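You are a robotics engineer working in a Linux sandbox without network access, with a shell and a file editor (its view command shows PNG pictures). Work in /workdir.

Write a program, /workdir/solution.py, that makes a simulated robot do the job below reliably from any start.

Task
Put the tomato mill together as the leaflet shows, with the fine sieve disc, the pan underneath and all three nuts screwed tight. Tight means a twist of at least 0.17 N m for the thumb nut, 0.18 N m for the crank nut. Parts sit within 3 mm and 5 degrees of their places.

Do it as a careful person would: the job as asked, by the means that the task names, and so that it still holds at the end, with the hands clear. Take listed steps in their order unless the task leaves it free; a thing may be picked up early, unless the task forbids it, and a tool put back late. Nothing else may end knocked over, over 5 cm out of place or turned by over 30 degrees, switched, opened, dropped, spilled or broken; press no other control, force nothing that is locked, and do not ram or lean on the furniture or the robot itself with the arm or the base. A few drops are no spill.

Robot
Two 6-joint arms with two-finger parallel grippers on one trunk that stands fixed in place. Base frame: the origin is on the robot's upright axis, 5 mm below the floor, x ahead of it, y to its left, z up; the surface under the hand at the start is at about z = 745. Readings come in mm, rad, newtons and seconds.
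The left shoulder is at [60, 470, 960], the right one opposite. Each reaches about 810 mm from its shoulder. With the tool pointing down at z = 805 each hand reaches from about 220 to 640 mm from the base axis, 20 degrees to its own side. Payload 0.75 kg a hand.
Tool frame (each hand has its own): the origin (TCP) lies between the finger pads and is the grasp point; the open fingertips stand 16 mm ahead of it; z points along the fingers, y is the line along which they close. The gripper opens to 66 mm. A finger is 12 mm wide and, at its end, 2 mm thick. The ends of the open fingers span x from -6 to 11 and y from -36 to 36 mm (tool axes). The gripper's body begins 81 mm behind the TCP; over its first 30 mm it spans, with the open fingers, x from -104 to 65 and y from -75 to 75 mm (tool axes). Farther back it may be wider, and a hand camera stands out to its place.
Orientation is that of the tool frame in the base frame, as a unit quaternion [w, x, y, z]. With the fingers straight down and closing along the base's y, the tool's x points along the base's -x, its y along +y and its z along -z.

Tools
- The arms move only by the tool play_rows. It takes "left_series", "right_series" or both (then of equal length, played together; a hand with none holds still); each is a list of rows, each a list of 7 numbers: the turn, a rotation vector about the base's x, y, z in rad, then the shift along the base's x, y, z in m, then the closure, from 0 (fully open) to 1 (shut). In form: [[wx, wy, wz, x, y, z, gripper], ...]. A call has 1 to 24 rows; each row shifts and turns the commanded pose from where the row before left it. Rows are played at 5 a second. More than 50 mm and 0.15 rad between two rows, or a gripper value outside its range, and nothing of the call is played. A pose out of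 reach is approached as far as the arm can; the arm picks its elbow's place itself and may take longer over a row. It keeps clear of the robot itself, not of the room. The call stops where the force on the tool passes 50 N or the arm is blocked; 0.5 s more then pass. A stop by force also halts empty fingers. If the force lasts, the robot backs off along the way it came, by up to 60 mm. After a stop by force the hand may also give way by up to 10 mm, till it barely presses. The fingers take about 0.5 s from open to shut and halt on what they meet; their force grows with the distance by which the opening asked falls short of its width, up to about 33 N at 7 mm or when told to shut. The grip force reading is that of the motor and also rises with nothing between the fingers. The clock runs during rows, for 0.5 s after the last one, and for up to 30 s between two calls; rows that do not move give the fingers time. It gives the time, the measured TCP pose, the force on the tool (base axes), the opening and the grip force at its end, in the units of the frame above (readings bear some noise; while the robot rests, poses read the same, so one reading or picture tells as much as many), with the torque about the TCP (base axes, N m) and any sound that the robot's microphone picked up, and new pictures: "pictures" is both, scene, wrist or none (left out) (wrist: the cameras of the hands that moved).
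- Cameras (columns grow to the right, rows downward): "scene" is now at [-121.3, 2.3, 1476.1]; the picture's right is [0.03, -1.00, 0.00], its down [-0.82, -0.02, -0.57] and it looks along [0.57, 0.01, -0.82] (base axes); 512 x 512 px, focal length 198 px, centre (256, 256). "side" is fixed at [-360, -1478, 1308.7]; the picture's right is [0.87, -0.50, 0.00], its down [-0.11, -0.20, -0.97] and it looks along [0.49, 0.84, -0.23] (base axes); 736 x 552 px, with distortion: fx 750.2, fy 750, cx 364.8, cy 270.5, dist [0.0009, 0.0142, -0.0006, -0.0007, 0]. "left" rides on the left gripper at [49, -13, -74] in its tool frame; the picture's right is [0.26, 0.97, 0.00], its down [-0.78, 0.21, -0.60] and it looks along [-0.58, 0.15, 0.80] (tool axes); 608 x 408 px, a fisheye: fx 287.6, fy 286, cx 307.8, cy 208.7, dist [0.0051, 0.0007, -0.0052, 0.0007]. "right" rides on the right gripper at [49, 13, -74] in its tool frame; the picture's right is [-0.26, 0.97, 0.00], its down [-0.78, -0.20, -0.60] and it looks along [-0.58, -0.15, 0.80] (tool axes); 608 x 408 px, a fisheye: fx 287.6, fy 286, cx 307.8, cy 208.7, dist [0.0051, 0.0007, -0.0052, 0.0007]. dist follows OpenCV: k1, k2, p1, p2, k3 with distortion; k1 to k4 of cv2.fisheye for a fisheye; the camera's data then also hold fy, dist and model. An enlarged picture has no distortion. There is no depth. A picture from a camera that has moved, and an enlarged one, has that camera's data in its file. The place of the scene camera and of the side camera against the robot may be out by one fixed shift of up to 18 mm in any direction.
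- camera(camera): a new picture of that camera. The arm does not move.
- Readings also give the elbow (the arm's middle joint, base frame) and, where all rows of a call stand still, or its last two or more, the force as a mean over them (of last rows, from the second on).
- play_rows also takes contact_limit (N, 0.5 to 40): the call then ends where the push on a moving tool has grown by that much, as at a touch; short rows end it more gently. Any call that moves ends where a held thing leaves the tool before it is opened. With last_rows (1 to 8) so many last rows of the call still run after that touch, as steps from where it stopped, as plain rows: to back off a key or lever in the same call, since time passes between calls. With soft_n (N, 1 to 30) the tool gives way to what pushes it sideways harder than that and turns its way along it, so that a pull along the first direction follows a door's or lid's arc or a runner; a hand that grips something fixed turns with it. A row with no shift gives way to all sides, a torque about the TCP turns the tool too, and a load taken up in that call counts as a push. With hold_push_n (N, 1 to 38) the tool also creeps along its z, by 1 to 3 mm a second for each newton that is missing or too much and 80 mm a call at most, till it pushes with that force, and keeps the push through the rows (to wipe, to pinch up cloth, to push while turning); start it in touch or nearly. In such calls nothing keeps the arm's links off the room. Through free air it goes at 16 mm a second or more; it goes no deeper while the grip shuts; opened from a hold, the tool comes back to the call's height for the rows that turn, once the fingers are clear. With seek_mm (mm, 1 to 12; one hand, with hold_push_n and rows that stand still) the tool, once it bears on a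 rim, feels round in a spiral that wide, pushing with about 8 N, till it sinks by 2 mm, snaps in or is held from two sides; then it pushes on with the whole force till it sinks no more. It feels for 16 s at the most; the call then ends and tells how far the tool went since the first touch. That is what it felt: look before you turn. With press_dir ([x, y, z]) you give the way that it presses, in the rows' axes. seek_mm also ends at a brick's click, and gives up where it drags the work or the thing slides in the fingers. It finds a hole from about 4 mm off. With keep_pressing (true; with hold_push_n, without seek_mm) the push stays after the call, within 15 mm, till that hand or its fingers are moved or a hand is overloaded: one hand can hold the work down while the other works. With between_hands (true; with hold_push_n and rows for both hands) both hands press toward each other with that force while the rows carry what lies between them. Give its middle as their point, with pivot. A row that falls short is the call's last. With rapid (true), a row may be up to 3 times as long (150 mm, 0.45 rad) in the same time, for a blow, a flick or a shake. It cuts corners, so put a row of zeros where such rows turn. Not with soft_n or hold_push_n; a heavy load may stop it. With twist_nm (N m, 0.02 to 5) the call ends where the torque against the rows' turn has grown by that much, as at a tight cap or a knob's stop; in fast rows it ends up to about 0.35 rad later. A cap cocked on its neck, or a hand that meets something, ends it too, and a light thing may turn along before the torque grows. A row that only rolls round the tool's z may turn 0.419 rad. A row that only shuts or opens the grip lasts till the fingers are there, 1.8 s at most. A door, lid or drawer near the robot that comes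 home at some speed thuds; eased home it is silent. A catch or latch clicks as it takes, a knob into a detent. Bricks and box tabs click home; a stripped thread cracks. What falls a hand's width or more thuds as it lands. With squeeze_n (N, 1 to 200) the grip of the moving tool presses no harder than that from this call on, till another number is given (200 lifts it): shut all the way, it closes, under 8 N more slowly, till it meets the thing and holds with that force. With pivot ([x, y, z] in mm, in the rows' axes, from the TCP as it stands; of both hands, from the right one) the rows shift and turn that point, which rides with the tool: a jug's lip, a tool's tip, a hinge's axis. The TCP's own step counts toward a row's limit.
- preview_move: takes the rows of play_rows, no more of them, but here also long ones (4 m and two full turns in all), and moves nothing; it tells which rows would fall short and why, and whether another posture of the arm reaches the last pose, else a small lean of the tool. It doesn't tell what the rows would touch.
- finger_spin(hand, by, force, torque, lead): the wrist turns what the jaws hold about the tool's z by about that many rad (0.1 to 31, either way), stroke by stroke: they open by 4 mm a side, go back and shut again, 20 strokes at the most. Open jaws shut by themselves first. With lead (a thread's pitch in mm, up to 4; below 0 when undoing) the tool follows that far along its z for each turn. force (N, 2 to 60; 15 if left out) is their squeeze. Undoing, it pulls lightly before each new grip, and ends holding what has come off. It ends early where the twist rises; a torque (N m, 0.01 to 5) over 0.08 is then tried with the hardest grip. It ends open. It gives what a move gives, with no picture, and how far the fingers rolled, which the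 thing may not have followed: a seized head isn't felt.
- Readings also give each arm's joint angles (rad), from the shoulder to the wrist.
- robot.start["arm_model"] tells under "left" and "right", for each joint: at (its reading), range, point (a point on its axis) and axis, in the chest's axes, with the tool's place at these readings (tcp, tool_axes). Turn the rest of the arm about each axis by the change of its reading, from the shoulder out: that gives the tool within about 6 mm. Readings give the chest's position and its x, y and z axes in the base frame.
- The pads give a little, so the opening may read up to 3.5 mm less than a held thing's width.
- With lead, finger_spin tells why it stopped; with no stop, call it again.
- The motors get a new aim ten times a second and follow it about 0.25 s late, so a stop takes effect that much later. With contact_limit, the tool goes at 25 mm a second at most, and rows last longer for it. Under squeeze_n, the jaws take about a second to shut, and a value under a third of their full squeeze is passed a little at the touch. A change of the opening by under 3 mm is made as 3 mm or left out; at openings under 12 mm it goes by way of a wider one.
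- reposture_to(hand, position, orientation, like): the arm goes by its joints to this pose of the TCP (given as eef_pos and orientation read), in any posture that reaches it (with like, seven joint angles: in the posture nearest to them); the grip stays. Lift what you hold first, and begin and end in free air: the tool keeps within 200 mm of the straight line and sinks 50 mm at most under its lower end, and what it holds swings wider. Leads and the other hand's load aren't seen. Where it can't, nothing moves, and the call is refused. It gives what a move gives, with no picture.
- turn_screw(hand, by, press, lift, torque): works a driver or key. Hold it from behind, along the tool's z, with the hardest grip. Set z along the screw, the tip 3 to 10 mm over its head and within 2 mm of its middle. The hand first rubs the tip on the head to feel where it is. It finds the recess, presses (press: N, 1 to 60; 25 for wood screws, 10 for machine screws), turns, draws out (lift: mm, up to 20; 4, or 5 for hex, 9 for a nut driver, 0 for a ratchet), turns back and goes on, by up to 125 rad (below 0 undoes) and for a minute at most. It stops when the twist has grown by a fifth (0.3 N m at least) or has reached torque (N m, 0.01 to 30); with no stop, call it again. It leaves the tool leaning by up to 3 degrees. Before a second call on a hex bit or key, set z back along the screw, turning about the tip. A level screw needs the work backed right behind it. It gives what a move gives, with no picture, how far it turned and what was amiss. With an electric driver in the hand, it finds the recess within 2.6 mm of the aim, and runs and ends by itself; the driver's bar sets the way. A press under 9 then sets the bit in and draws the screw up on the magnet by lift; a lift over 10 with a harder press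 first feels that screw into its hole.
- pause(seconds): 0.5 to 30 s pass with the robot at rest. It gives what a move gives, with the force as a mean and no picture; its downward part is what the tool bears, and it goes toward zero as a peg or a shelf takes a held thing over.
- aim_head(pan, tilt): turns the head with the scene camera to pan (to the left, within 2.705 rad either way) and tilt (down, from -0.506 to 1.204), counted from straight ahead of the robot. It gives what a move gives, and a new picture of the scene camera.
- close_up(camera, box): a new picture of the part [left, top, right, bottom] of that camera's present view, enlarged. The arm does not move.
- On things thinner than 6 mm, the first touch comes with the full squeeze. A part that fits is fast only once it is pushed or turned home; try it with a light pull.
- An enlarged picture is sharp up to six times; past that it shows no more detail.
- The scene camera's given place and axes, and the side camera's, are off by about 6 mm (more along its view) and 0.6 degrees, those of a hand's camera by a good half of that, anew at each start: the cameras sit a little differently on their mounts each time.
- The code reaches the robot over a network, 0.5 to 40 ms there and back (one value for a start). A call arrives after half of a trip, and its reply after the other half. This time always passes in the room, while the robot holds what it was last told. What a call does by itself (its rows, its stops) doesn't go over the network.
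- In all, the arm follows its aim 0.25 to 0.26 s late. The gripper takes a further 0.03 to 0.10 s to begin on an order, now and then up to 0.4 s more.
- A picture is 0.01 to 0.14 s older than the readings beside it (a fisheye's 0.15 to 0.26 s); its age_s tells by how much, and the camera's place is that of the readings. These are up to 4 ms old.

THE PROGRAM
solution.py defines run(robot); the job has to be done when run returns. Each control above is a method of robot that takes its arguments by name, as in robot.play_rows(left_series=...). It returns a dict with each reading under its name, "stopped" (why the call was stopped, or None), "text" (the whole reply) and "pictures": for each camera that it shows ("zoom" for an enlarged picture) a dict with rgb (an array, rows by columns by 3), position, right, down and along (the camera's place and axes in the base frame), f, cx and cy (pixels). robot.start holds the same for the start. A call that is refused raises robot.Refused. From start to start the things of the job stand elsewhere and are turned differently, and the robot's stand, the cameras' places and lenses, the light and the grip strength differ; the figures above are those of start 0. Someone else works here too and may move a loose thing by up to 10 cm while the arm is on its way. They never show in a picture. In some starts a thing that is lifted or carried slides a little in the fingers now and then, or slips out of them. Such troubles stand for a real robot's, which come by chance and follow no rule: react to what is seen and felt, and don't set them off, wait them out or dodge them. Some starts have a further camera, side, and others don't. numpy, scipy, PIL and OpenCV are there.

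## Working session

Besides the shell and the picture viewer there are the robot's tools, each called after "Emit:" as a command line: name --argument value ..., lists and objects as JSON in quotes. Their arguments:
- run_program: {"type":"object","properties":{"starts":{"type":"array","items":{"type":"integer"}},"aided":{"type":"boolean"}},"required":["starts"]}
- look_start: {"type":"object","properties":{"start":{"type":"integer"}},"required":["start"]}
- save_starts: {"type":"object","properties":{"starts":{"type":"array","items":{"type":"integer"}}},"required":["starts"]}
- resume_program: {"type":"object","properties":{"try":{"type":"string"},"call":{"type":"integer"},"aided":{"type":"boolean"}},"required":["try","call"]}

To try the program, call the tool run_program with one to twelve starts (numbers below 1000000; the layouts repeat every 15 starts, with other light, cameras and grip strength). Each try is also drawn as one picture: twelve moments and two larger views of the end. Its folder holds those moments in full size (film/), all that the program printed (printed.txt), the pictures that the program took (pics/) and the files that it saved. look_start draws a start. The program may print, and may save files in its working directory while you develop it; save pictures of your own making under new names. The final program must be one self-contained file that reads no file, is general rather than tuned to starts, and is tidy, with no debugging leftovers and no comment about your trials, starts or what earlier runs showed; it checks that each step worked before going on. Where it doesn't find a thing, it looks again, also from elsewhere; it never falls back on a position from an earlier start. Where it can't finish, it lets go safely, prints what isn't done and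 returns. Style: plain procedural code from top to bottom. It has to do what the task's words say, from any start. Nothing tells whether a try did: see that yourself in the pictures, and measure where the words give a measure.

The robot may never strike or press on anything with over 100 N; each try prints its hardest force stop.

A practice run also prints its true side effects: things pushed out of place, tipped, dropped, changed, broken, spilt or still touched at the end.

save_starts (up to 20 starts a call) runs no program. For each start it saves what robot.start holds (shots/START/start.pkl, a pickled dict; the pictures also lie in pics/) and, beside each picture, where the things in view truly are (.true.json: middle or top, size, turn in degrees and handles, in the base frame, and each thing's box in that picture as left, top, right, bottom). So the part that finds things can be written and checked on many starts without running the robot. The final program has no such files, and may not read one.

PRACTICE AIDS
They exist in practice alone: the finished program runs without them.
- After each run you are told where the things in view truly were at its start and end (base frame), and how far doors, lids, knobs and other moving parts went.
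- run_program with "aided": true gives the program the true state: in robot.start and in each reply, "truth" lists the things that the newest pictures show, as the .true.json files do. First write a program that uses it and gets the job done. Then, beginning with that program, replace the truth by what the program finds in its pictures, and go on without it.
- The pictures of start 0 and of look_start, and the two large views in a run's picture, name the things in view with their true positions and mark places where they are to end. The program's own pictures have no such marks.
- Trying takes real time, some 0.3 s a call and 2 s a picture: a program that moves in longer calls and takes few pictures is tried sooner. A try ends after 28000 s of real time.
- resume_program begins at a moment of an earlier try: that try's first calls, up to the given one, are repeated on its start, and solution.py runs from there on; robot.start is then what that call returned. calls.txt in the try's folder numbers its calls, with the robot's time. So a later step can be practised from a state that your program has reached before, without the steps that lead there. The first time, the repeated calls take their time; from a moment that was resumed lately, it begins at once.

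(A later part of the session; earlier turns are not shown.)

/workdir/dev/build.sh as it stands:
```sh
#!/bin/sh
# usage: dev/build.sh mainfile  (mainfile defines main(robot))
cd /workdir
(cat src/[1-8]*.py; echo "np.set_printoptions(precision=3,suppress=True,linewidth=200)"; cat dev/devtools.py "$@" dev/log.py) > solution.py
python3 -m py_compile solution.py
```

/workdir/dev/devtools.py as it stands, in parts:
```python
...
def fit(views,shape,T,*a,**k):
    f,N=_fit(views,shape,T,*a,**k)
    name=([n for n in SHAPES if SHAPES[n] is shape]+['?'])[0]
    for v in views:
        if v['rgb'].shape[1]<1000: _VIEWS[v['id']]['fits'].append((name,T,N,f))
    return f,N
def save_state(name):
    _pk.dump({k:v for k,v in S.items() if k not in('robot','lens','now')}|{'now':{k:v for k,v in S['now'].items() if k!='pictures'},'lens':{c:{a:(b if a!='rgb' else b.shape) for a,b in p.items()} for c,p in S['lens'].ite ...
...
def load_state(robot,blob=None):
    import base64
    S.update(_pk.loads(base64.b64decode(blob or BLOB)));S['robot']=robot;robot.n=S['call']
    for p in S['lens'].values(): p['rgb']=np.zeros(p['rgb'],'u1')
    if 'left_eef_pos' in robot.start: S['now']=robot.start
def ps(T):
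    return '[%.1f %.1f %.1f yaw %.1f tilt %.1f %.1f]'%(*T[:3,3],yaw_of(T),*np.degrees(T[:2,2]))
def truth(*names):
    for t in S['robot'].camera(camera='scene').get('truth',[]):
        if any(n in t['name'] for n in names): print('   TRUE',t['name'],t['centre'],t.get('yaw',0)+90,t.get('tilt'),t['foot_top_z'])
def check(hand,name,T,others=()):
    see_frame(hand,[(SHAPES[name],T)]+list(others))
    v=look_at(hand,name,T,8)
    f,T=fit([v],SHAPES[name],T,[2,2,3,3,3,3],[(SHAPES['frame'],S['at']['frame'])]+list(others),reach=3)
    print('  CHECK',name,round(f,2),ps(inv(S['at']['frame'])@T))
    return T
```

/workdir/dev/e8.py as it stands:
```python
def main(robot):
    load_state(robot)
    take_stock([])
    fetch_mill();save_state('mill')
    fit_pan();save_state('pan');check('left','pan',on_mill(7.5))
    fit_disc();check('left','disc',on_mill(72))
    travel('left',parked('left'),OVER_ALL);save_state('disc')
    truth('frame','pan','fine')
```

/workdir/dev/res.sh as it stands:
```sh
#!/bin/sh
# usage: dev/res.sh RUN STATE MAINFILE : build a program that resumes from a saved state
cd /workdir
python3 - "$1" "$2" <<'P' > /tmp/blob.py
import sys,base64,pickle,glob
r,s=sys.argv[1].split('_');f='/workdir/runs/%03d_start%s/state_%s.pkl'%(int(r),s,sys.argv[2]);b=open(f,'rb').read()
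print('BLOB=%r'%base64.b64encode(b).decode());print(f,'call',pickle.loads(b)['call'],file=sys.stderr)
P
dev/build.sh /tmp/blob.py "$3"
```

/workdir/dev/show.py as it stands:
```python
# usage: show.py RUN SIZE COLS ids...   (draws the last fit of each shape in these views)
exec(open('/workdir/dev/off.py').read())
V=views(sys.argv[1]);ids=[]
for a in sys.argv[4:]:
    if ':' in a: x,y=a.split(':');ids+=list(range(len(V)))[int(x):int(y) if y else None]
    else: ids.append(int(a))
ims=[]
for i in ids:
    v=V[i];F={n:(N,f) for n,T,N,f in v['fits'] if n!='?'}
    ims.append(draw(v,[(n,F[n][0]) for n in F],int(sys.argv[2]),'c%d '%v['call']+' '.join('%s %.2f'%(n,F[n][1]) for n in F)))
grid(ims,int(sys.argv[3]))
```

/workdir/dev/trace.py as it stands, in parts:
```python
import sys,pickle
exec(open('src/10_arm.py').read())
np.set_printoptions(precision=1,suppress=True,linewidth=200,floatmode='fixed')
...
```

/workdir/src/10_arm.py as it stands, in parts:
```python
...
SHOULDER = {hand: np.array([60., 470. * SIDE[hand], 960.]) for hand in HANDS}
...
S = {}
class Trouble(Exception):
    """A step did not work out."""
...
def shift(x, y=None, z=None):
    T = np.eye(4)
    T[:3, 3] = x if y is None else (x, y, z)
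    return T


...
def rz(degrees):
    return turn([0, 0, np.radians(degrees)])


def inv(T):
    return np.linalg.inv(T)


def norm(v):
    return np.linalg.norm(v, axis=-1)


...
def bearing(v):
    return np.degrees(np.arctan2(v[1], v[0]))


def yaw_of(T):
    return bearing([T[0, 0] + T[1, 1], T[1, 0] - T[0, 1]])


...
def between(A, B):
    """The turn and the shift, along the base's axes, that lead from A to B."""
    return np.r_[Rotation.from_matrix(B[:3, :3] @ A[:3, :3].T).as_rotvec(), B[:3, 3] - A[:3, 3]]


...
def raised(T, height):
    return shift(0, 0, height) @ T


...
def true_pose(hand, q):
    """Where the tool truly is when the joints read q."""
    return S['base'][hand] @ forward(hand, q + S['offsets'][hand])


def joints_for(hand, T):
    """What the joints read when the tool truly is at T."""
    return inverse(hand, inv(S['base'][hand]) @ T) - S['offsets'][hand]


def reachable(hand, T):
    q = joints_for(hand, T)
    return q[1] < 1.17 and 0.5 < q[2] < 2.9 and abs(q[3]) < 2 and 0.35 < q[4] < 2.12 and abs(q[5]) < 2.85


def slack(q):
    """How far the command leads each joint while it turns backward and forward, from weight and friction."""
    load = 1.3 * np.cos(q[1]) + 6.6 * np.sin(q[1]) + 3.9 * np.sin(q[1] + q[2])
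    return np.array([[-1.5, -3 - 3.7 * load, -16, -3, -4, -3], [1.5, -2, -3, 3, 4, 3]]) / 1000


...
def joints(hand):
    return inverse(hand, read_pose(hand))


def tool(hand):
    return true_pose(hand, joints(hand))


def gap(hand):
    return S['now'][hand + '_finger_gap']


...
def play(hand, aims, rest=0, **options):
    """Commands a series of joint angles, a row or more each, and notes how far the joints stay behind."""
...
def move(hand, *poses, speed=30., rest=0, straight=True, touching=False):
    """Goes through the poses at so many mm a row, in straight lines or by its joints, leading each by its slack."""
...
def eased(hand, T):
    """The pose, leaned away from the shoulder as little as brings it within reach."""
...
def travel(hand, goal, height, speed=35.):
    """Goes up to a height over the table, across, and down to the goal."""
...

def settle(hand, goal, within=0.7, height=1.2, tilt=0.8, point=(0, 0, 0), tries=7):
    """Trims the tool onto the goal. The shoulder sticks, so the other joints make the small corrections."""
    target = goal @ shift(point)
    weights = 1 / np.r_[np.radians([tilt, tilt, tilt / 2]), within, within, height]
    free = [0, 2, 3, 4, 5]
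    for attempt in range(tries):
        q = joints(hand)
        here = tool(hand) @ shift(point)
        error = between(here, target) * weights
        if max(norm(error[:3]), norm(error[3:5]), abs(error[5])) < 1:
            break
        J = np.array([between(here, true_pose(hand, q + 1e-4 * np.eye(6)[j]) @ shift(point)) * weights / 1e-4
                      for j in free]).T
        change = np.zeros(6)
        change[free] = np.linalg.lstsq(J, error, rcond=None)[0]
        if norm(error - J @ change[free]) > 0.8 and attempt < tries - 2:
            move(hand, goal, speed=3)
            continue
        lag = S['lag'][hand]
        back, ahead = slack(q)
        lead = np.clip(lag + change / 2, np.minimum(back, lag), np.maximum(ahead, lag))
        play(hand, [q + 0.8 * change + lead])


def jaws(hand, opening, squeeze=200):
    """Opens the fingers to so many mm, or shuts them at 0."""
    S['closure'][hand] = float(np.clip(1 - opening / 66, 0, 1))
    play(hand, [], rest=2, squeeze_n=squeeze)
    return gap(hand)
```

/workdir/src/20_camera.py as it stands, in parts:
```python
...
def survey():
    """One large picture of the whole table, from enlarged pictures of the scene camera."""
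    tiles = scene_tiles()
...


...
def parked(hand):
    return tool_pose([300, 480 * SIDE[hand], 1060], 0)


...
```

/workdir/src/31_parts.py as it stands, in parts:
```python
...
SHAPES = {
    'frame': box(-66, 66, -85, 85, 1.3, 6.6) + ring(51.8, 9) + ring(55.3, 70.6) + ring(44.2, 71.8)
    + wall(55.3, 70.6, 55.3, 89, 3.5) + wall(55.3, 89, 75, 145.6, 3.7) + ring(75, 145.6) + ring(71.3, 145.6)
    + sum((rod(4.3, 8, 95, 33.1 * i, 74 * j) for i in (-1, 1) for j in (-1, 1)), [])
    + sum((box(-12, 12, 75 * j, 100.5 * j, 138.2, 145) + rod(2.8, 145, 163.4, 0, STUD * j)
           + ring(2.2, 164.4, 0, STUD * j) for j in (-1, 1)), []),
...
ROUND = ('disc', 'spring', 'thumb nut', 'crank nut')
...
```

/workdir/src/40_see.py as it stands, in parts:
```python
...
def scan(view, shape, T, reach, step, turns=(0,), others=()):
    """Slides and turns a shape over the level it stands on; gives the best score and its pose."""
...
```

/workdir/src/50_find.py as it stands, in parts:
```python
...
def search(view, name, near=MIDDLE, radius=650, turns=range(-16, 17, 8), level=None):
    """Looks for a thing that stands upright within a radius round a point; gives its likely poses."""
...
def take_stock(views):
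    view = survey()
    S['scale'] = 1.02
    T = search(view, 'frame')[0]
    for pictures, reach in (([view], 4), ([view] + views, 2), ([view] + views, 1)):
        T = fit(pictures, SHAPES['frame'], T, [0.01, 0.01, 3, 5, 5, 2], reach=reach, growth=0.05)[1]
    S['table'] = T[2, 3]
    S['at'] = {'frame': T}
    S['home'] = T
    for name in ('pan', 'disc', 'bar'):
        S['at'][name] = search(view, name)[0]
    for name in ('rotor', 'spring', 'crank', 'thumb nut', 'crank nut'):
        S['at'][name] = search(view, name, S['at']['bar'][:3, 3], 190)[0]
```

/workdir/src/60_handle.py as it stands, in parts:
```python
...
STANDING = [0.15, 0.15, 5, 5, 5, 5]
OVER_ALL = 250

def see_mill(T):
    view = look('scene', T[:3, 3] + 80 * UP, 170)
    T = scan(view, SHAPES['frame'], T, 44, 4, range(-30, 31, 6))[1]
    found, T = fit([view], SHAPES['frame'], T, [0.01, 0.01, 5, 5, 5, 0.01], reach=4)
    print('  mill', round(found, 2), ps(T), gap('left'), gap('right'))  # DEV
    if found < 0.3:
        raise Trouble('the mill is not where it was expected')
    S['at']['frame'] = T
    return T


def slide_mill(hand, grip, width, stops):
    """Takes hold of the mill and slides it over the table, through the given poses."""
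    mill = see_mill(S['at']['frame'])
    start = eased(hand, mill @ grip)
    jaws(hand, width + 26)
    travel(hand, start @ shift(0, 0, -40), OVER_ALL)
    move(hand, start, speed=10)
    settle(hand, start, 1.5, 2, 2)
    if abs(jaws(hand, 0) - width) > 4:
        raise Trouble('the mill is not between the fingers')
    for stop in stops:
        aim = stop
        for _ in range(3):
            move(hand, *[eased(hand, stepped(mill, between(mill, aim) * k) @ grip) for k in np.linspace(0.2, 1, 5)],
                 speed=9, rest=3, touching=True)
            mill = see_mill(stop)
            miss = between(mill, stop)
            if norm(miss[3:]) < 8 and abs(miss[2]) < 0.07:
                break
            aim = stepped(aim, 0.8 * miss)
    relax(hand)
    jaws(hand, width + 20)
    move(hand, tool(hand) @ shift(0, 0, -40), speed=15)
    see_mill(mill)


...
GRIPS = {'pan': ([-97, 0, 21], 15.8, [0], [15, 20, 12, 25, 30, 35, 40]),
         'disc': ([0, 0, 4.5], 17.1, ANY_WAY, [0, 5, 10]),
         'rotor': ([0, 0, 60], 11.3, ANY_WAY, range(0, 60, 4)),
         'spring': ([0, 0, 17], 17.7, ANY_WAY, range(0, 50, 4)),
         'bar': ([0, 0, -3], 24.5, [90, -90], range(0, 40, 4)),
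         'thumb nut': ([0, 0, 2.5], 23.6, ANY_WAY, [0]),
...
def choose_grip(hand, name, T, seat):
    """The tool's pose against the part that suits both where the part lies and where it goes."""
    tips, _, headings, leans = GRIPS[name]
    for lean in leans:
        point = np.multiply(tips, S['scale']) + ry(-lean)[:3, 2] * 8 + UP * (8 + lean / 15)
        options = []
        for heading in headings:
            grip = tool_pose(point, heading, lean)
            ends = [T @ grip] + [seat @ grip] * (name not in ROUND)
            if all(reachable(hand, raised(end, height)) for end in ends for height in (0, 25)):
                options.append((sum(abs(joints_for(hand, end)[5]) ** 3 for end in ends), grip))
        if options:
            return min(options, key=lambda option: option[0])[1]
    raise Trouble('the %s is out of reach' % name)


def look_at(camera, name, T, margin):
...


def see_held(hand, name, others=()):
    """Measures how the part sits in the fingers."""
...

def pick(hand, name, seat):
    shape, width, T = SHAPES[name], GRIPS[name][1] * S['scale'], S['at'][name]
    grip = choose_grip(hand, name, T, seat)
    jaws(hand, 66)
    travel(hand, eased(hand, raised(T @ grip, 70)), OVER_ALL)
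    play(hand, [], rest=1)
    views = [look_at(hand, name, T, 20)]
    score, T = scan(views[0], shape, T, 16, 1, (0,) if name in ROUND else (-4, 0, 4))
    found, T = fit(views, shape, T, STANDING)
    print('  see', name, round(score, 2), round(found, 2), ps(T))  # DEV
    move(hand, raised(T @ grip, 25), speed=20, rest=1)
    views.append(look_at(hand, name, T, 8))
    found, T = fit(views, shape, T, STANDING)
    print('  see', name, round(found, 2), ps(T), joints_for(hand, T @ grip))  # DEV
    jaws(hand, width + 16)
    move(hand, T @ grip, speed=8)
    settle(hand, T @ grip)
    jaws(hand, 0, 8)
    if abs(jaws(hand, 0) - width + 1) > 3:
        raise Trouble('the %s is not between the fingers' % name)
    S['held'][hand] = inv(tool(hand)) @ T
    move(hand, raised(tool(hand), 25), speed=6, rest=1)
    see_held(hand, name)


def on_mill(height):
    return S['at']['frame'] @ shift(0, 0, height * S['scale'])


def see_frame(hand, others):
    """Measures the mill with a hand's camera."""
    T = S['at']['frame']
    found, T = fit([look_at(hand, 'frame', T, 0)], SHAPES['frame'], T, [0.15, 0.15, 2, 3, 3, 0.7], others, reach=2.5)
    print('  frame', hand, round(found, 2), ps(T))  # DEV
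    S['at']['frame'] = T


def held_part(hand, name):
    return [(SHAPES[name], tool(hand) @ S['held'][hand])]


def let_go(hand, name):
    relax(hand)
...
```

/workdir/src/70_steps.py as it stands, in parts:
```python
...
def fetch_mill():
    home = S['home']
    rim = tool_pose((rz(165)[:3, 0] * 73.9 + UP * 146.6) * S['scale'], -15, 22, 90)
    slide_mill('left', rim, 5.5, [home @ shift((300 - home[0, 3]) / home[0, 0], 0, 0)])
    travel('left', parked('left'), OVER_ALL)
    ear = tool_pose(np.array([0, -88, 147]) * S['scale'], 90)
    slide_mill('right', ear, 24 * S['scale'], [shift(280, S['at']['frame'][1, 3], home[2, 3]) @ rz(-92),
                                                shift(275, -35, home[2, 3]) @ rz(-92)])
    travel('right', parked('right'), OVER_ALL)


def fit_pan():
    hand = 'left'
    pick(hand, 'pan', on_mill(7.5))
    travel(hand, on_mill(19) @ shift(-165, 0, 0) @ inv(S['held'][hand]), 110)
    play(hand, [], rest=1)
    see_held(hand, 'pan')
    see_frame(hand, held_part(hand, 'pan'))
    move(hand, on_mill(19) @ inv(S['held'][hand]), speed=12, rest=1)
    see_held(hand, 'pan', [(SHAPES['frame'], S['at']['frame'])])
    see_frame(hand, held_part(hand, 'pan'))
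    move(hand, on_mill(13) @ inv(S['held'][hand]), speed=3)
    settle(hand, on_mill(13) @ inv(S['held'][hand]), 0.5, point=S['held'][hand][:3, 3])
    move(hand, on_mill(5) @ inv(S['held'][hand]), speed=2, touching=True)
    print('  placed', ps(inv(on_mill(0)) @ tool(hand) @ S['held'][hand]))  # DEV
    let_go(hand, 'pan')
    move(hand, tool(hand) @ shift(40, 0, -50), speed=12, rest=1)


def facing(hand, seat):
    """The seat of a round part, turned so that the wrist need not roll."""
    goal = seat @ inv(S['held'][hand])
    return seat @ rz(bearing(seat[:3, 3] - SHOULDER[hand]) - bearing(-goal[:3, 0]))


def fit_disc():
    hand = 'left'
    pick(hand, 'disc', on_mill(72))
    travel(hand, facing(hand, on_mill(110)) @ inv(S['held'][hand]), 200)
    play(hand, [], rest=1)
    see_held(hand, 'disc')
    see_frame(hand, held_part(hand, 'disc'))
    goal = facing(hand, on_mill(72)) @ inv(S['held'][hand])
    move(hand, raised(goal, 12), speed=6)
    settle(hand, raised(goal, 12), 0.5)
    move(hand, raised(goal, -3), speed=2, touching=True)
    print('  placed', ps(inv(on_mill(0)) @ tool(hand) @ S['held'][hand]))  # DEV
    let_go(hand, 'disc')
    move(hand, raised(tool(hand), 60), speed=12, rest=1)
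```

View /tmp/m.png

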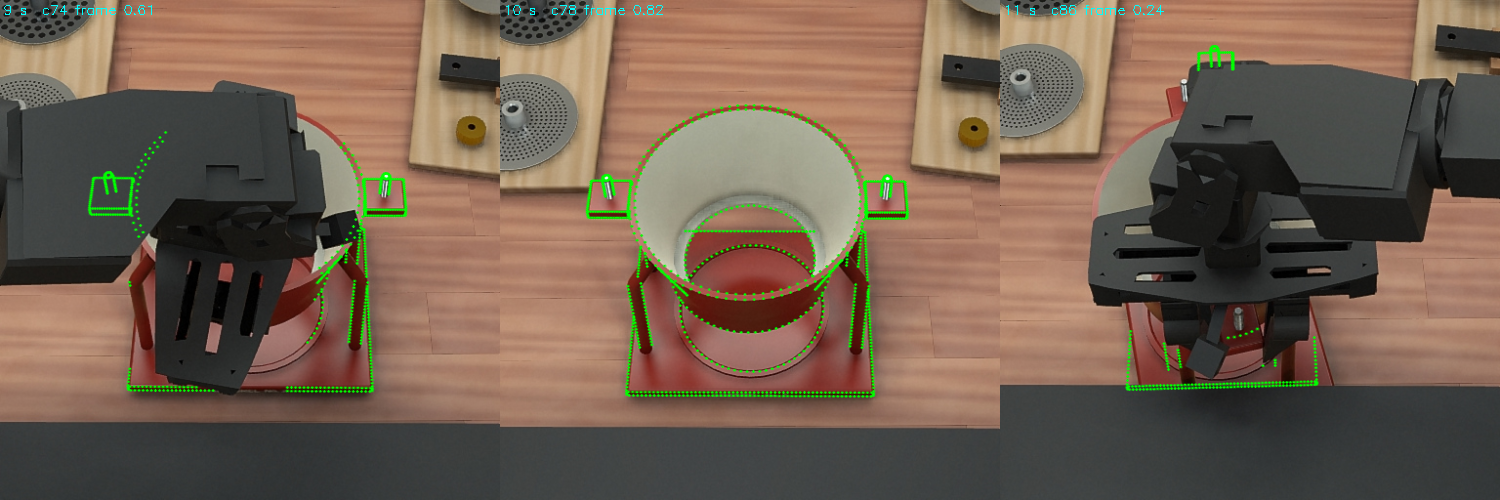

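```bash
cd /workdir && python3 - <<'E'
s=open('src/60_handle.py').read()
a=s.index('def see_mill');b=s.index('def slide_mill')
s=s[:a]+'''def see_mill(camera, guesses, reach):
    view = look_at(camera, 'frame', guesses[len(guesses) // 2], 40)
    T = max((scan(view, SHAPES['frame'], T, reach, reach / 6) for T in guesses), key=lambda seen: seen[0])[1]
    found, T = fit([view], SHAPES['frame'], T, [0.01, 0.01, 5, 5, 5, 0.01], reach=4)
    print('  mill', camera, round(found, 2), ps(T), gap('left'), gap('right'))  # DEV
    if found < 0.2:
        raise Trouble('the mill is not where it was expected')
    S['at']['frame'] = T
    return T


def see_gripped_mill(hand, grip):
    """Finds the mill, which can pivot between the fingers that hold it."""
    pivot = shift(*tool(hand)[:2, 3], S['table']) @ rz(yaw_of(tool(hand) @ inv(grip)))
    return see_mill(hand, [pivot @ rz(angle) @ shift(*-grip[:2, 3], 0) for angle in range(-24, 25, 2)], 12)


'''+s[b:]
s=s.replace("mill = see_mill(S['at']['frame'])","mill = see_mill('scene', [S['at']['frame'] @ rz(angle) for angle in range(-12, 13, 4)], 24)")
s=s.replace("mill = see_mill(stop)","mill = see_gripped_mill(hand, grip)")
s=s.replace("""speed=15)
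    see_mill(mill)""","""speed=15)
    travel(hand, parked(hand), OVER_ALL)
    see_mill('scene', [mill @ rz(angle) for angle in range(-12, 13, 4)], 24)""")
open('src/60_handle.py','w').write(s)
s=open('src/70_steps.py').read()
s=s.replace("    travel('left', parked('left'), OVER_ALL)\n","").replace("    travel('right', parked('right'), OVER_ALL)\n","").replace("shift(280, S","shift(290, S").replace("shift(275, -35","shift(280, -35")
open('src/70_steps.py','w').write(s)
E
dev/res.sh 10_0 calib dev/e8.py
```

```text
/workdir/runs/010_start0/state_calib.pkl call 51
```

Emit:
resume_program --try "010_start0" --call 51 --aided true

```text
start 0: the program crashed; ended at 165 s after 64 calls; force stops 0; side effects: mill pan is still touched; picture: runs/014_start0/film.png
truly, at the start (base frame, mm): mill frame middle [499.0, 21.0, 828.0], turned -89.0 degrees; catch pan middle [554.0, 367.0, 778.0], turned -89.0 degrees; fine sieve disc middle [475.0, 216.0, 765.0], turned -89.0 degrees; paddle rotor middle [616.0, -200.0, 809.0], turned -99.0 degrees; coil spring middle [619.0, -335.0, 771.0], turned -99.0 degrees; cross bar middle [510.0, -236.0, 768.0], turned -99.0 degrees; crank middle [578.0, -290.0, 774.0], turned -99.0 degrees; thumb nut middle [460.0, -156.0, 761.0], turned -99.0 degrees; thumb nut middle [449.0, -222.0, 761.0], turned -99.0 degrees; crank nut middle [438.0, -292.0, 763.0], turned -99.0 degrees; crank board middle [542.0, -241.0, 758.0], turned -99.0 degrees
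truly, at the end (base frame, mm): mill frame middle [279.0, -38.0, 828.0], turned 178.0 degrees; catch pan middle [554.0, 367.0, 778.0], turned -90.0 degrees; fine sieve disc middle [475.0, 216.0, 765.0], turned -89.0 degrees; paddle rotor middle [616.0, -200.0, 809.0], turned -99.0 degrees; coil spring middle [619.0, -335.0, 771.0], turned -99.0 degrees; cross bar middle [510.0, -236.0, 768.0], turned -99.0 degrees; crank middle [578.0, -290.0, 774.0], turned -99.0 degrees; thumb nut middle [460.0, -156.0, 761.0], turned -99.0 degrees; thumb nut middle [449.0, -222.0, 761.0], turned -99.0 degrees; crank nut middle [438.0, -292.0, 763.0], turned -99.0 degrees; pan board middle [541.0, 292.0, 750.0], turned -89.0 degrees; coarse sieve disc middle [610.0, 218.0, 766.0], turned -89.0 degrees; mill leaflet middle [792.0, 288.0, 878.0], turned -88.0 degrees; checked towel middle [517.0, -588.0, 767.0], its own corners [[489.0, -580.0, 746.0], [610.0, -531.0, 746.0], [622.0, -621.0, 746.0], [375.0, -690.0, 746.0]], 23% lying open
  mill scene 0.8 [500.2 21.2 744.7 yaw 0.7 tilt -0.0 0.0] 66.1 66.1
  mill left 0.79 [313.4 27.0 744.7 yaw -1.7 tilt -0.0 0.0] 3.9 66.1
  mill left 0.78 [305.2 20.4 744.7 yaw -0.1 tilt -0.0 0.0] 3.9 66.1
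  mill scene 0.83 [305.6 20.1 744.7 yaw 0.0 tilt -0.0 0.0] 25.8 66.1
  mill scene 0.81 [305.5 20.1 744.7 yaw -0.0 tilt -0.0 0.0] 25.8 66.1
  mill right 0.67 [279.7 43.6 744.7 yaw -76.6 tilt 0.0 -0.0] 25.8 25.2
  mill right 0.74 [291.4 19.1 744.7 yaw -93.1 tilt 0.0 -0.0] 25.8 23.5
  mill right 0.58 [274.9 -21.5 744.7 yaw -83.5 tilt 0.0 -0.0] 25.8 22.4
  mill right 0.4 [282.2 -37.7 744.7 yaw -92.4 tilt 0.0 0.0] 25.8 22.1
  mill scene 0.71 [279.9 -36.3 744.7 yaw -92.6 tilt 0.0 0.0] 25.8 43.7
  see pan 0.81 0.83 [594.9 367.5 756.2 yaw 0.4 tilt 0.1 -0.1]
  see pan 0.71 [595.0 367.5 755.8 yaw 0.4 tilt -0.1 -0.3] [-0.278  0.479  1.875  0.186  0.584 -0.423]
real 98 cpu 19
Traceback (most recent call last):
  File "solution.py", line 1053, in run
    main(R)
    ~~~~^^^
  File "solution.py", line 1024, in main
    fit_pan();save_state('pan');check('left','pan',on_mill(7.5))
    ~~~~~~~^^
  File "solution.py", line 944, in fit_pan
    pick(hand, 'pan', on_mill(7.5))
    ~~~~^^^^^^^^^^^^^^^^^^^^^^^^^^^
  File "solution.py", line 905, in pick
    S['held'][hand] = inv(tool(hand)) @ T
    ~^^^^^^^^
KeyError: 'held'
```

```bash
cd /workdir && sed -i "s/    S\['home'\] = T/    S['home'] = T\n    S['held'] = {}/" src/50_find.py && cat > dev/e8.py <<'E'
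def main(robot):
    load_state(robot);S['held']={}
    fit_pan();save_state('pan');check('left','pan',on_mill(7.5))
    fit_disc();check('left','disc',on_mill(72))
    travel('left',parked('left'),OVER_ALL);save_state('disc')
    truth('frame','pan','fine')
E
dev/res.sh 14_0 mill dev/e8.py; tail -3 runs/014_start0/calls.txt; head -3 runs/014_start0/calls.txt
```

```text
113 162.5 s play_rows
114 164.4 s play_rows
115 165.3 s play_rows
1 3.0 s play_rows
2 5.3 s play_rows
3 6.3 s aim_head/workdir/runs/014_start0/state_mill.pkl call 97
```

Emit:
resume_program --try "014_start0" --call 97 --aided true

```text
start 0: the program crashed; ended at 208 s after 56 calls; force stops 0; side effects: none; picture: runs/015_start0/film.png
truly, at the start (base frame, mm): mill frame middle [499.0, 21.0, 828.0], turned -89.0 degrees; catch pan middle [554.0, 367.0, 778.0], turned -89.0 degrees; fine sieve disc middle [475.0, 216.0, 765.0], turned -89.0 degrees; paddle rotor middle [616.0, -200.0, 809.0], turned -99.0 degrees; coil spring middle [619.0, -335.0, 771.0], turned -99.0 degrees; cross bar middle [510.0, -236.0, 768.0], turned -99.0 degrees; crank middle [578.0, -290.0, 774.0], turned -99.0 degrees; thumb nut middle [460.0, -156.0, 761.0], turned -99.0 degrees; thumb nut middle [449.0, -222.0, 761.0], turned -99.0 degrees; crank nut middle [438.0, -292.0, 763.0], turned -99.0 degrees; crank board middle [542.0, -241.0, 758.0], turned -99.0 degrees
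truly, at the end (base frame, mm): mill frame middle [279.0, -38.0, 828.0], turned 178.0 degrees; catch pan middle [283.0, -4.0, 776.0], turned 177.0 degrees; fine sieve disc middle [498.0, 299.0, 765.0], turned -89.0 degrees; paddle rotor middle [616.0, -200.0, 809.0], turned -99.0 degrees; coil spring middle [619.0, -335.0, 771.0], turned -99.0 degrees; cross bar middle [510.0, -236.0, 768.0], turned -99.0 degrees; crank middle [578.0, -290.0, 774.0], turned -99.0 degrees; thumb nut middle [460.0, -156.0, 761.0], turned -99.0 degrees; thumb nut middle [449.0, -222.0, 761.0], turned -99.0 degrees; crank nut middle [438.0, -292.0, 763.0], turned -99.0 degrees; pan board middle [541.0, 292.0, 750.0], turned -89.0 degrees; coarse sieve disc middle [610.0, 218.0, 766.0], turned -89.0 degrees; mill leaflet middle [792.0, 288.0, 878.0], turned -88.0 degrees; checked towel middle [517.0, -588.0, 767.0], its own corners [[489.0, -580.0, 746.0], [610.0, -531.0, 746.0], [622.0, -621.0, 746.0], [375.0, -690.0, 746.0]], 23% lying open
  see pan 0.81 0.78 [594.8 367.4 756.1 yaw 0.4 tilt 0.0 -0.1]
  see pan 0.71 [595.0 367.5 756.0 yaw 0.4 tilt -0.0 -0.3] [-0.279  0.479  1.874  0.186  0.586 -0.423]
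  held pan 0.68 [0.1 0.3 -0.5 yaw 0.2 tilt 0.2 -0.4] 16.5
  held pan 0.7 [-0.1 -0.0 -0.2 yaw 0.1 tilt 0.1 -0.3] 16.5
  frame left 0.44 [279.6 -38.1 744.3 yaw -93.0 tilt 0.1 -0.3]
  held pan 0.66 [0.0 0.1 -0.3 yaw -0.2 tilt 0.3 -0.3] 16.5
  frame left 0.45 [279.7 -38.4 744.0 yaw -93.2 tilt 0.4 -0.3]
  placed [2.0 1.9 9.0 yaw -0.2 tilt -0.4 -0.2]
  frame left 0.64 [279.8 -38.2 744.1 yaw -92.7 tilt 0.2 -0.3]
  CHECK pan 0.76 [2.2 1.2 9.0 yaw -0.6 tilt -0.0 -0.4]
  see disc 0.84 0.95 [476.7 216.4 756.5 yaw -0.3 tilt -0.1 -0.0]
  see disc 0.51 [476.7 216.4 756.6 yaw -0.7 tilt -0.1 -0.0] [-0.555  0.73   1.431  0.041  1.024 -0.042]
real 49 cpu 1
Traceback (most recent call last):
  File "solution.py", line 1052, in run
    main(R)
    ~~~~^^^
  File "solution.py", line 1024, in main
    fit_disc();check('left','disc',on_mill(72))
    ~~~~~~~~^^
  File "solution.py", line 969, in fit_disc
    pick(hand, 'disc', on_mill(72))
    ~~~~^^^^^^^^^^^^^^^^^^^^^^^^^^^
  File "solution.py", line 905, in pick
    raise Trouble('the %s is not between the fingers' % name)
<run_path>.Trouble: the disc is not between the fingers
```

```bash
cd /workdir && python3 dev/show.py 15_0 400 4 0:
```

```text
(no output)
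```

View /tmp/m.png

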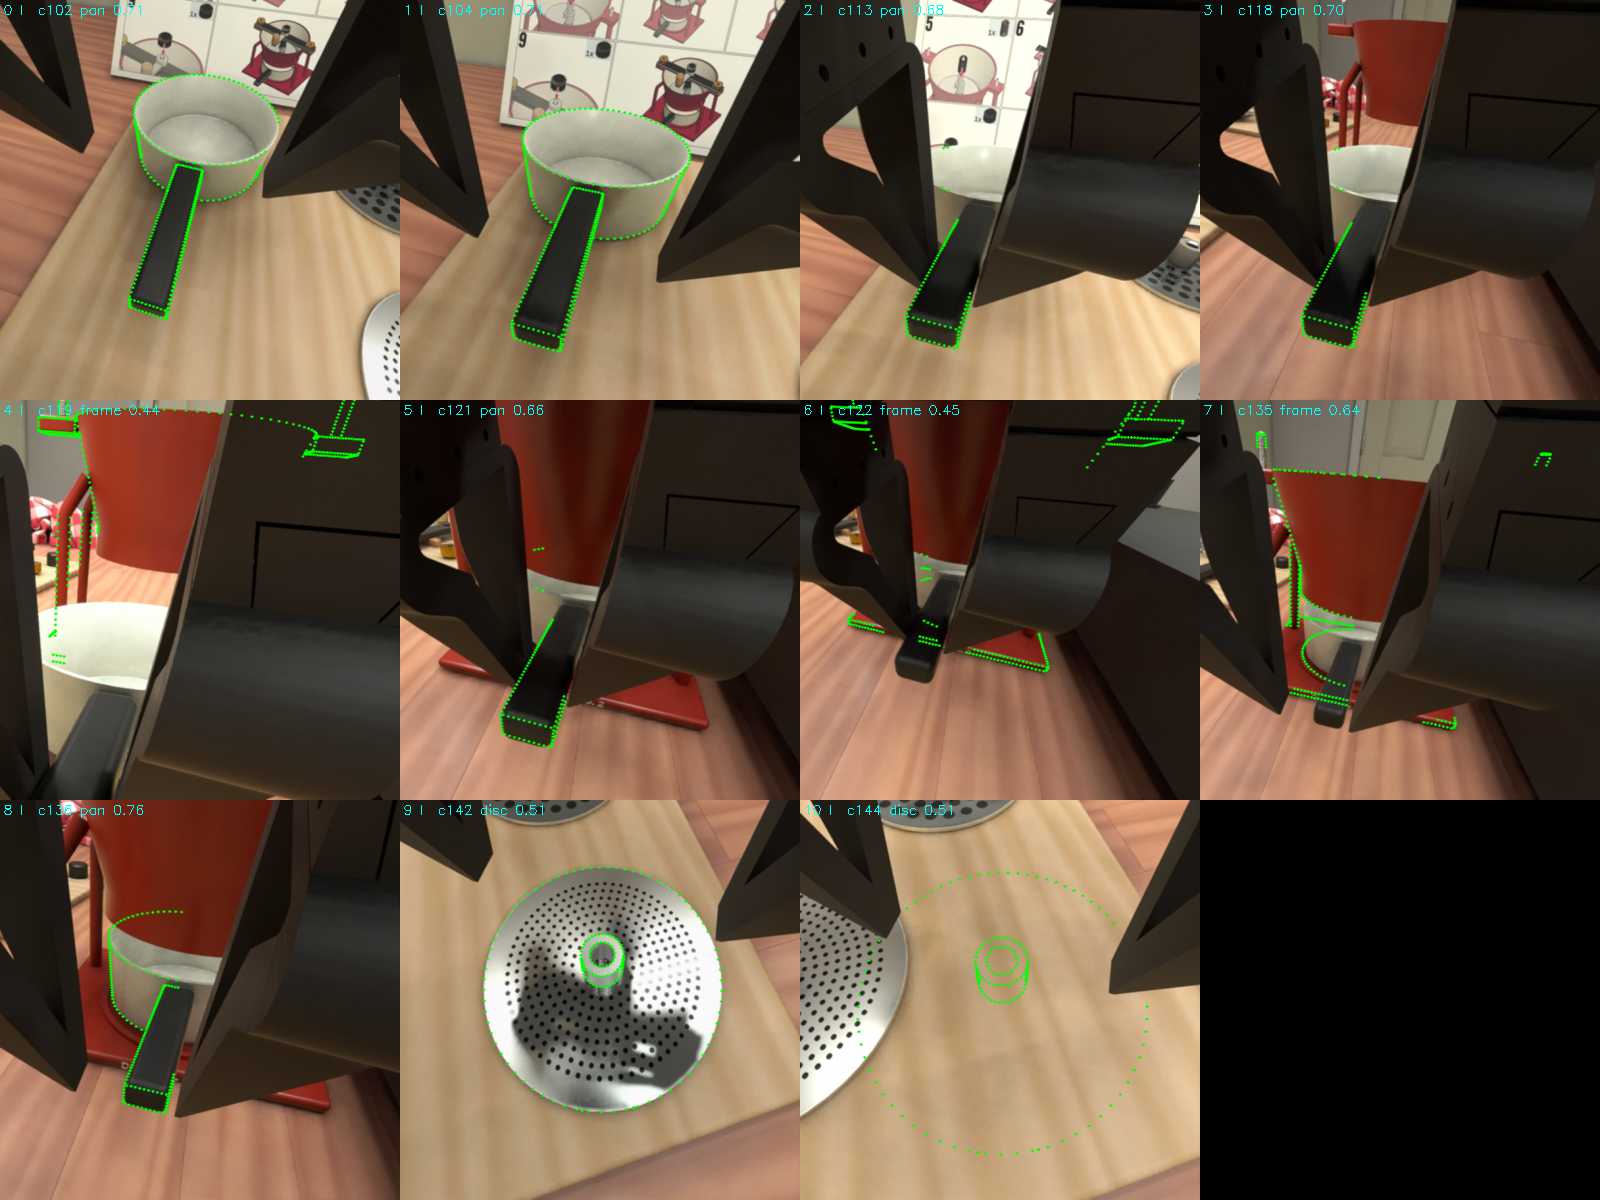

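```bash
cd /workdir; python3 - <<'E'
s=open('src/10_arm.py').read()
a=s.index('def settle');b=s.index('def jaws')
s=s[:a]+'''def trim(hand, point, error, weights, sink=0.):
    """One small step of a point that rides with the tool. The shoulder sticks, so the other joints correct the
    error while all of them sink. Gives the part of the weighted error that they cannot take out."""
    q, lag = joints(hand), S['lag'][hand]
    here = tool(hand) @ shift(point)
    J = np.array([between(here, true_pose(hand, q + 1e-4 * e) @ shift(point)) / 1e-4 for e in np.eye(6)]).T
    change = np.linalg.lstsq(J * weights[:, None] * [1, 0, 1, 1, 1, 1], error * weights, rcond=1e-9)[0]
    step = 0.7 * change - sink * inv(J)[:, 5]
    back, ahead = slack(q)
    play(hand, [q + step + np.clip(lag + step * [1, 4, 1, 1, 1, 1], np.minimum(back, lag), np.maximum(ahead, lag))])
    return norm((error - J @ change) * weights)


def settle(hand, goal, within=0.7, height=1.2, tilt=0.8, point=(0, 0, 0), tries=7):
    """Trims the tool onto the goal."""
    weights = 1 / np.r_[np.radians([tilt, tilt, tilt / 2]), within, within, height]
    for attempt in range(tries):
        error = between(tool(hand) @ shift(point), goal @ shift(point))
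        if max(norm(part) for part in np.split(error * weights, [3, 5])) < 1:
            break
        if trim(hand, point, error, weights) > 0.8 and attempt < tries - 2:
            move(hand, goal, speed=3)


'''+s[b:]
open('src/10_arm.py','w').write(s)

s=open('src/60_handle.py').read()
a=s.index('def pick(');b=s.index('def on_mill')
s=s[:a]+'''def pick(hand, name, seat):
    shape, width, T = SHAPES[name], GRIPS[name][1] * S['scale'], S['at'][name]
    grip = choose_grip(hand, name, T, seat)
    jaws(hand, 66)
    travel(hand, eased(hand, raised(T @ grip, 70)), OVER_ALL)
    play(hand, [], rest=1)
    views = [look_at(hand, name, T, 20)]
    score, T = scan(views[0], shape, T, 16, 1, (0,) if name in ROUND else (-4, 0, 4))
    found, T = fit(views, shape, T, STANDING)
    print('  see', name, round(score, 2), round(found, 2), ps(T))  # DEV
    if found < 0.4:
        raise Trouble('the %s is no longer where it was' % name)
    move(hand, raised(T @ grip, 25), speed=20, rest=1)
    views.append(look_at(hand, name, T, 8))
    T = fit(views, shape, T, STANDING)[1]
    found = fit(views[1:], shape, T, STANDING, reach=0.5)[0]
    print('  see', name, round(found, 2), ps(T), joints_for(hand, T @ grip))  # DEV
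    if found < 0.4:
        raise Trouble('the %s is no longer where it was' % name)
    jaws(hand, width + 16)
    move(hand, T @ grip, speed=8)
    settle(hand, T @ grip)
    jaws(hand, 0, 8)
    if abs(jaws(hand, 0) - width + 1) > 3:
        raise Trouble('the %s is not between the fingers' % name)
    S['held'][hand] = inv(tool(hand)) @ T
    move(hand, raised(tool(hand), 25), speed=6, rest=1)
    see_held(hand, name)


def lower(hand, seat, rate=1.5):
    """Lowers the held part straight onto its seat, till it sinks no more; gives its height over the seat."""
    weights = 1 / np.r_[np.radians([0.8, 0.8, 0.3]), 0.4, 0.4, 1]
    heights = []
    while len(heights) < 4 or heights[-4] - heights[-1] > 0.7:
        error = between(tool(hand) @ S['held'][hand], seat)
        heights.append(-error[5])
        print('     ', np.degrees(error[:3]).round(1), error[3:].round(1), S['now'][hand + '_ft_force'])  # DEV
        if heights[-1] < -5:
            break
        trim(hand, S['held'][hand][:3, 3], error * [1, 1, 1, 1, 1, 0], weights, rate)
    return heights[-1]


'''+s[b:]
open('src/60_handle.py','w').write(s)
s=open('src/70_steps.py').read()
a=s.index('def fit_pan')
s=s[:a]+'''def fit_pan():
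    hand = 'left'
    pick(hand, 'pan', on_mill(7.5))
    travel(hand, on_mill(19) @ shift(-165, 0, 0) @ inv(S['held'][hand]), 110)
    play(hand, [], rest=1)
    see_held(hand, 'pan')
    move(hand, on_mill(19) @ inv(S['held'][hand]), speed=12, rest=1)
    see_held(hand, 'pan', [(SHAPES['frame'], S['at']['frame'])])
    see_frame(hand, held_part(hand, 'pan'))
    lower(hand, on_mill(7.5))
    let_go(hand, 'pan')
    jaws(hand, 66)
    move(hand, tool(hand) @ shift(40, 0, -50), speed=12, rest=1)


def facing(hand, seat):
    """The seat of a part that may be turned any way, turned so that the wrist need not roll."""
    goal = seat @ inv(S['held'][hand])
    straight = bearing(seat[:3, 3] - SHOULDER[hand]) - bearing(goal[:3, 2] - goal[:3, 0])
    for angle in sorted(range(-90, 90, 5), key=abs):
        if all(reachable(hand, raised(seat @ rz(straight + angle) @ inv(S['held'][hand]), z)) for z in (0, 60)):
            return seat @ rz(straight + angle)
    raise Trouble('the mill is out of reach')


def fit_round(hand, name, height, mouth):
    pick(hand, name, on_mill(height))
    travel(hand, facing(hand, on_mill(mouth + 30)) @ inv(S['held'][hand]), 260)
    play(hand, [], rest=1)
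    see_held(hand, name)
    see_frame(hand, held_part(hand, name))
    seat = facing(hand, on_mill(height))
    move(hand, raised(seat, mouth - height + 8) @ inv(S['held'][hand]), speed=6)
    lower(hand, seat)
    let_go(hand, name)
    jaws(hand, 45)
    move(hand, raised(tool(hand), 60), speed=12, rest=1)
    return seat


'''
open('src/70_steps.py','w').write(s)
s=open('src/60_handle.py').read()
s=s.replace("(name not in ROUND)","(name not in ROUND + ('rotor',))").replace("'rotor': ([0, 0, 60]","'rotor': ([0, 0, 62]")
open('src/60_handle.py','w').write(s)
E
cat >> dev/devtools.py <<'E'
def again(hand,name,f,*a):
    for i in range(3):
        try: return f(*a)
        except Trouble as t:
            print('TROUBLE',t);jaws(hand,40);travel(hand,parked(hand),OVER_ALL);S['at'][name]=search(survey(),name,S['at'][name][:3,3],170)[0]
E
cat > dev/e8.py <<'E'
def main(robot):
    load_state(robot);S['held']={}
    fit_pan();check('left','pan',on_mill(7.5));save_state('pan')
    T=again('left','disc',fit_round,'left','disc',72,76);check('left','disc',T)
    travel('left',parked('left'),OVER_ALL);save_state('disc')
    T=again('right','rotor',fit_round,'right','rotor',76,94);check('right','rotor',T);save_state('rotor')
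E
dev/res.sh 14_0 mill dev/e8.py
```

```text
/workdir/runs/014_start0/state_mill.pkl call 97
```

Emit:
resume_program --try "014_start0" --call 97 --aided true

```text
start 0: the program ran to its end; ended at 290 s after 134 calls; force stops 0; side effects: none; picture: runs/016_start0/film.png
truly, at the start (base frame, mm): mill frame middle [499.0, 21.0, 828.0], turned -89.0 degrees; catch pan middle [554.0, 367.0, 778.0], turned -89.0 degrees; fine sieve disc middle [475.0, 216.0, 765.0], turned -89.0 degrees; paddle rotor middle [616.0, -200.0, 809.0], turned -99.0 degrees; coil spring middle [619.0, -335.0, 771.0], turned -99.0 degrees; cross bar middle [510.0, -236.0, 768.0], turned -99.0 degrees; crank middle [578.0, -290.0, 774.0], turned -99.0 degrees; thumb nut middle [460.0, -156.0, 761.0], turned -99.0 degrees; thumb nut middle [449.0, -222.0, 761.0], turned -99.0 degrees; crank nut middle [438.0, -292.0, 763.0], turned -99.0 degrees; crank board middle [542.0, -241.0, 758.0], turned -99.0 degrees
truly, at the end (base frame, mm): mill frame middle [279.0, -38.0, 828.0], turned 178.0 degrees; catch pan middle [281.0, -2.0, 776.0], turned 177.0 degrees; fine sieve disc middle [280.0, -37.0, 829.0], turned -135.0 degrees; paddle rotor middle [280.0, -37.0, 875.0], turned -57.0 degrees; coil spring middle [619.0, -335.0, 771.0], turned -99.0 degrees; cross bar middle [510.0, -236.0, 768.0], turned -99.0 degrees; crank middle [578.0, -290.0, 774.0], turned -99.0 degrees; thumb nut middle [460.0, -156.0, 761.0], turned -99.0 degrees; thumb nut middle [449.0, -222.0, 761.0], turned -99.0 degrees; crank nut middle [438.0, -292.0, 763.0], turned -99.0 degrees; crank board middle [542.0, -241.0, 758.0], turned -99.0 degrees; pan board middle [541.0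, 292.0, 750.0], turned -89.0 degrees
frame left 0.7 [279.6 -37.4 743.9 yaw -92.9 tilt 0.2 -0.1]
  CHECK pan 0.75 [1.8 -0.5 9.1 yaw -0.6 tilt 0.1 -0.6]
  see disc 0.85 0.93 [476.9 216.3 756.6 yaw 0.0 tilt -0.0 -0.0]
  see disc 0.07 [476.9 216.3 756.6 yaw -0.0 tilt -0.1 -0.0] [-0.554  0.73   1.43   0.041  1.025 -0.053]
TROUBLE the disc is no longer where it was
  see disc 0.77 0.85 [500.5 299.5 756.6 yaw -0.1 tilt -0.0 0.0]
  see disc 0.9 [500.5 299.2 756.2 yaw -0.1 tilt -0.1 0.0] [-0.38   0.687  1.517  0.04   0.98  -0.052]
  held disc 0.93 [-0.1 -0.4 -0.3 yaw -0.3 tilt -0.1 0.3] 15.1
  held disc 0.92 [0.4 0.0 0.3 yaw -0.1 tilt -0.2 -0.5] 15.1
  frame left 0.8 [279.7 -36.7 744.9 yaw -92.9 tilt 0.2 -0.1]
      [-0.3 -0.1 -0.1] [ 1.  -0.4 -8.4] [-4.3, 10.1, -0.1]
      [-0.5 -0.1 -0.4] [ 0.4 -0.9 -4.5] [-1.0, 0.5, 1.9]
      [ 0.1 -0.   0. ] [-0.   1.  -3.6] [2.1, -3.8, 11.7]
      [ 0.1 -0.   0.2] [-0.   1.1 -3.6] [-4.4, 7.9, 6.1]
      [ 0.1 -0.   0.2] [-0.   1.  -3.6] [1.6, -4.7, 9.7]
      [ 0.1 -0.   0.2] [-0.   1.  -3.6] [2.9, -6.4, 10.9]
  frame left 0.77 [279.6 -36.7 745.4 yaw -92.8 tilt 0.1 -0.1]
  CHECK disc 0.91 [0.4 0.2 75.1 yaw 46.3 tilt -0.2 -0.4]
  see rotor 0.74 0.83 [615.7 -200.6 758.4 yaw -9.0 tilt 0.1 0.1]
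  see rotor 0.85 [615.8 -200.6 758.5 yaw -9.0 tilt 0.1 0.2] [ 0.452  0.982  0.739 -0.009  1.237  0.083]
  held rotor 0.89 [0.6 -0.0 -0.2 yaw -0.2 tilt -0.5 -0.1] 10.6
  held rotor 0.81 [-0.1 0.3 0.1 yaw 0.3 tilt -0.2 0.0] 10.6
  frame right 0.69 [279.7 -36.6 745.2 yaw -92.5 tilt 0.1 -0.1]
      [-0.   0.2  0. ] [  0.1  -0.4 -26.6] [0.5, 0.4, 2.1]
      [-0.1 -0.  -0.1] [  0.9  -0.2 -24. ] [0.2, 1.7, 1.3]
      [-0.1 -0.  -0.1] [ -0.3   0.3 -22.1] [-0.3, -0.7, 2.2]
      [ 0.  -0.1  0. ] [ -0.4   1.  -19.7] [1.0, 0.5, 1.5]
      [-0.   0.  -0.1] [ -0.2   0.3 -18.2] [0.9, 1.2, 3.5]
      [ 0.  -0.1 -0. ] [  0.4   0.3 -15.8] [-0.8, -0.9, 2.6]
      [-0.   0.  -0.1] [  0.3  -0.1 -14.4] [1.2, 1.2, 2.2]
      [-0.1  0.  -0. ] [  0.1  -0.1 -12.8] [0.3, 1.3, 2.6]
      [ 0.  -0.1 -0. ] [  0.   -0.4 -11.3] [0.1, 0.5, 3.1]
      [ 0.4 -0.1  0.3] [-0.1  1.3 -7.5] [-1.3, -1.2, 1.5]
      [0.1 0.1 0.1] [-0.3  1.1 -5.1] [0.7, 0.6, 3.0]
      [0.1 0.1 0.1] [-0.6  0.5 -3.3] [0.6, 0.7, 2.5]
      [-0.2  0.2 -0. ] [-1.  -0.6 -3.1] [1.0, 1.6, 6.5]
      [-0.3  0.3 -0. ] [-1.1 -1.7 -3. ] [2.6, 3.1, 8.4]
      [-0.6 -0.1 -0.2] [-0.7 -2.1 -3. ] [-1.2, -0.9, 8.2]
  frame right 0.72 [279.7 -36.7 745.2 yaw -92.4 tilt 0.2 -0.1]
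  CHECK rotor 0.66 [-1.2 1.5 78.2 yaw 125.1 tilt 0.5 -0.6]
real 117 cpu 3
```

```bash
cd /workdir && head -22 runs/016_start0/printed.txt; python3 dev/show.py 16_0 400 4 7 -11:
```

```text
  see pan 0.81 0.79 [595.1 367.5 756.0 yaw 0.4 tilt 0.0 -0.1]
  see pan 0.69 [595.1 367.5 755.7 yaw 0.4 tilt -0.0 -0.3] [-0.278  0.48   1.874  0.185  0.585 -0.422]
  held pan 0.72 [-0.2 0.2 -0.2 yaw 0.2 tilt 0.4 -0.7] 16.5
  held pan 0.62 [0.2 0.3 0.2 yaw 0.2 tilt -0.1 -0.0] 16.5
  held pan 0.71 [0.2 -0.1 -0.9 yaw -0.2 tilt 0.6 -0.1] 16.5
  frame left 0.41 [279.6 -38.0 744.6 yaw -93.3 tilt 0.2 0.0]
      [-0.8 -0.1 -0.5] [-0.5 -2.5 -9.8] [-5.2, 7.8, 0.3]
      [-0.2  0.2 -0. ] [ 1.  -0.6 -7.8] [1.2, -1.4, 2.0]
      [-0.2  0.2 -0. ] [ 1.  -0.7 -6. ] [1.5, -0.7, 2.7]
      [-0.   0.4  0.1] [ 0.6  0.2 -3.8] [0.7, -0.5, 2.6]
      [ 0.1  0.5 -0. ] [ 0.5 -0.4 -1.3] [1.1, -1.7, 3.6]
      [0.2 0.5 0.1] [ 0.6  0.2 -1.4] [-2.1, 3.4, 5.7]
      [0.2 0.5 0.1] [ 0.4  0.5 -1. ] [-0.9, 1.9, 6.4]
      [ 0.8  0.4 -0.1] [-0.3  2.3 -1.5] [0.4, 0.4, 6.6]
  frame left 0.7 [279.6 -37.4 743.9 yaw -92.9 tilt 0.2 -0.1]
  CHECK pan 0.75 [1.8 -0.5 9.1 yaw -0.6 tilt 0.1 -0.6]
  see disc 0.85 0.93 [476.9 216.3 756.6 yaw 0.0 tilt -0.0 -0.0]
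  see disc 0.07 [476.9 216.3 756.6 yaw -0.0 tilt -0.1 -0.0] [-0.554  0.73   1.43   0.041  1.025 -0.053]
TROUBLE the disc is no longer where it was
  see disc 0.77 0.85 [500.5 299.5 756.6 yaw -0.1 tilt -0.0 0.0]
  see disc 0.9 [500.5 299.2 756.2 yaw -0.1 tilt -0.1 0.0] [-0.38   0.687  1.517  0.04   0.98  -0.052]
  held disc 0.93 [-0.1 -0.4 -0.3 yaw -0.3 tilt -0.1 0.3] 15.1
```

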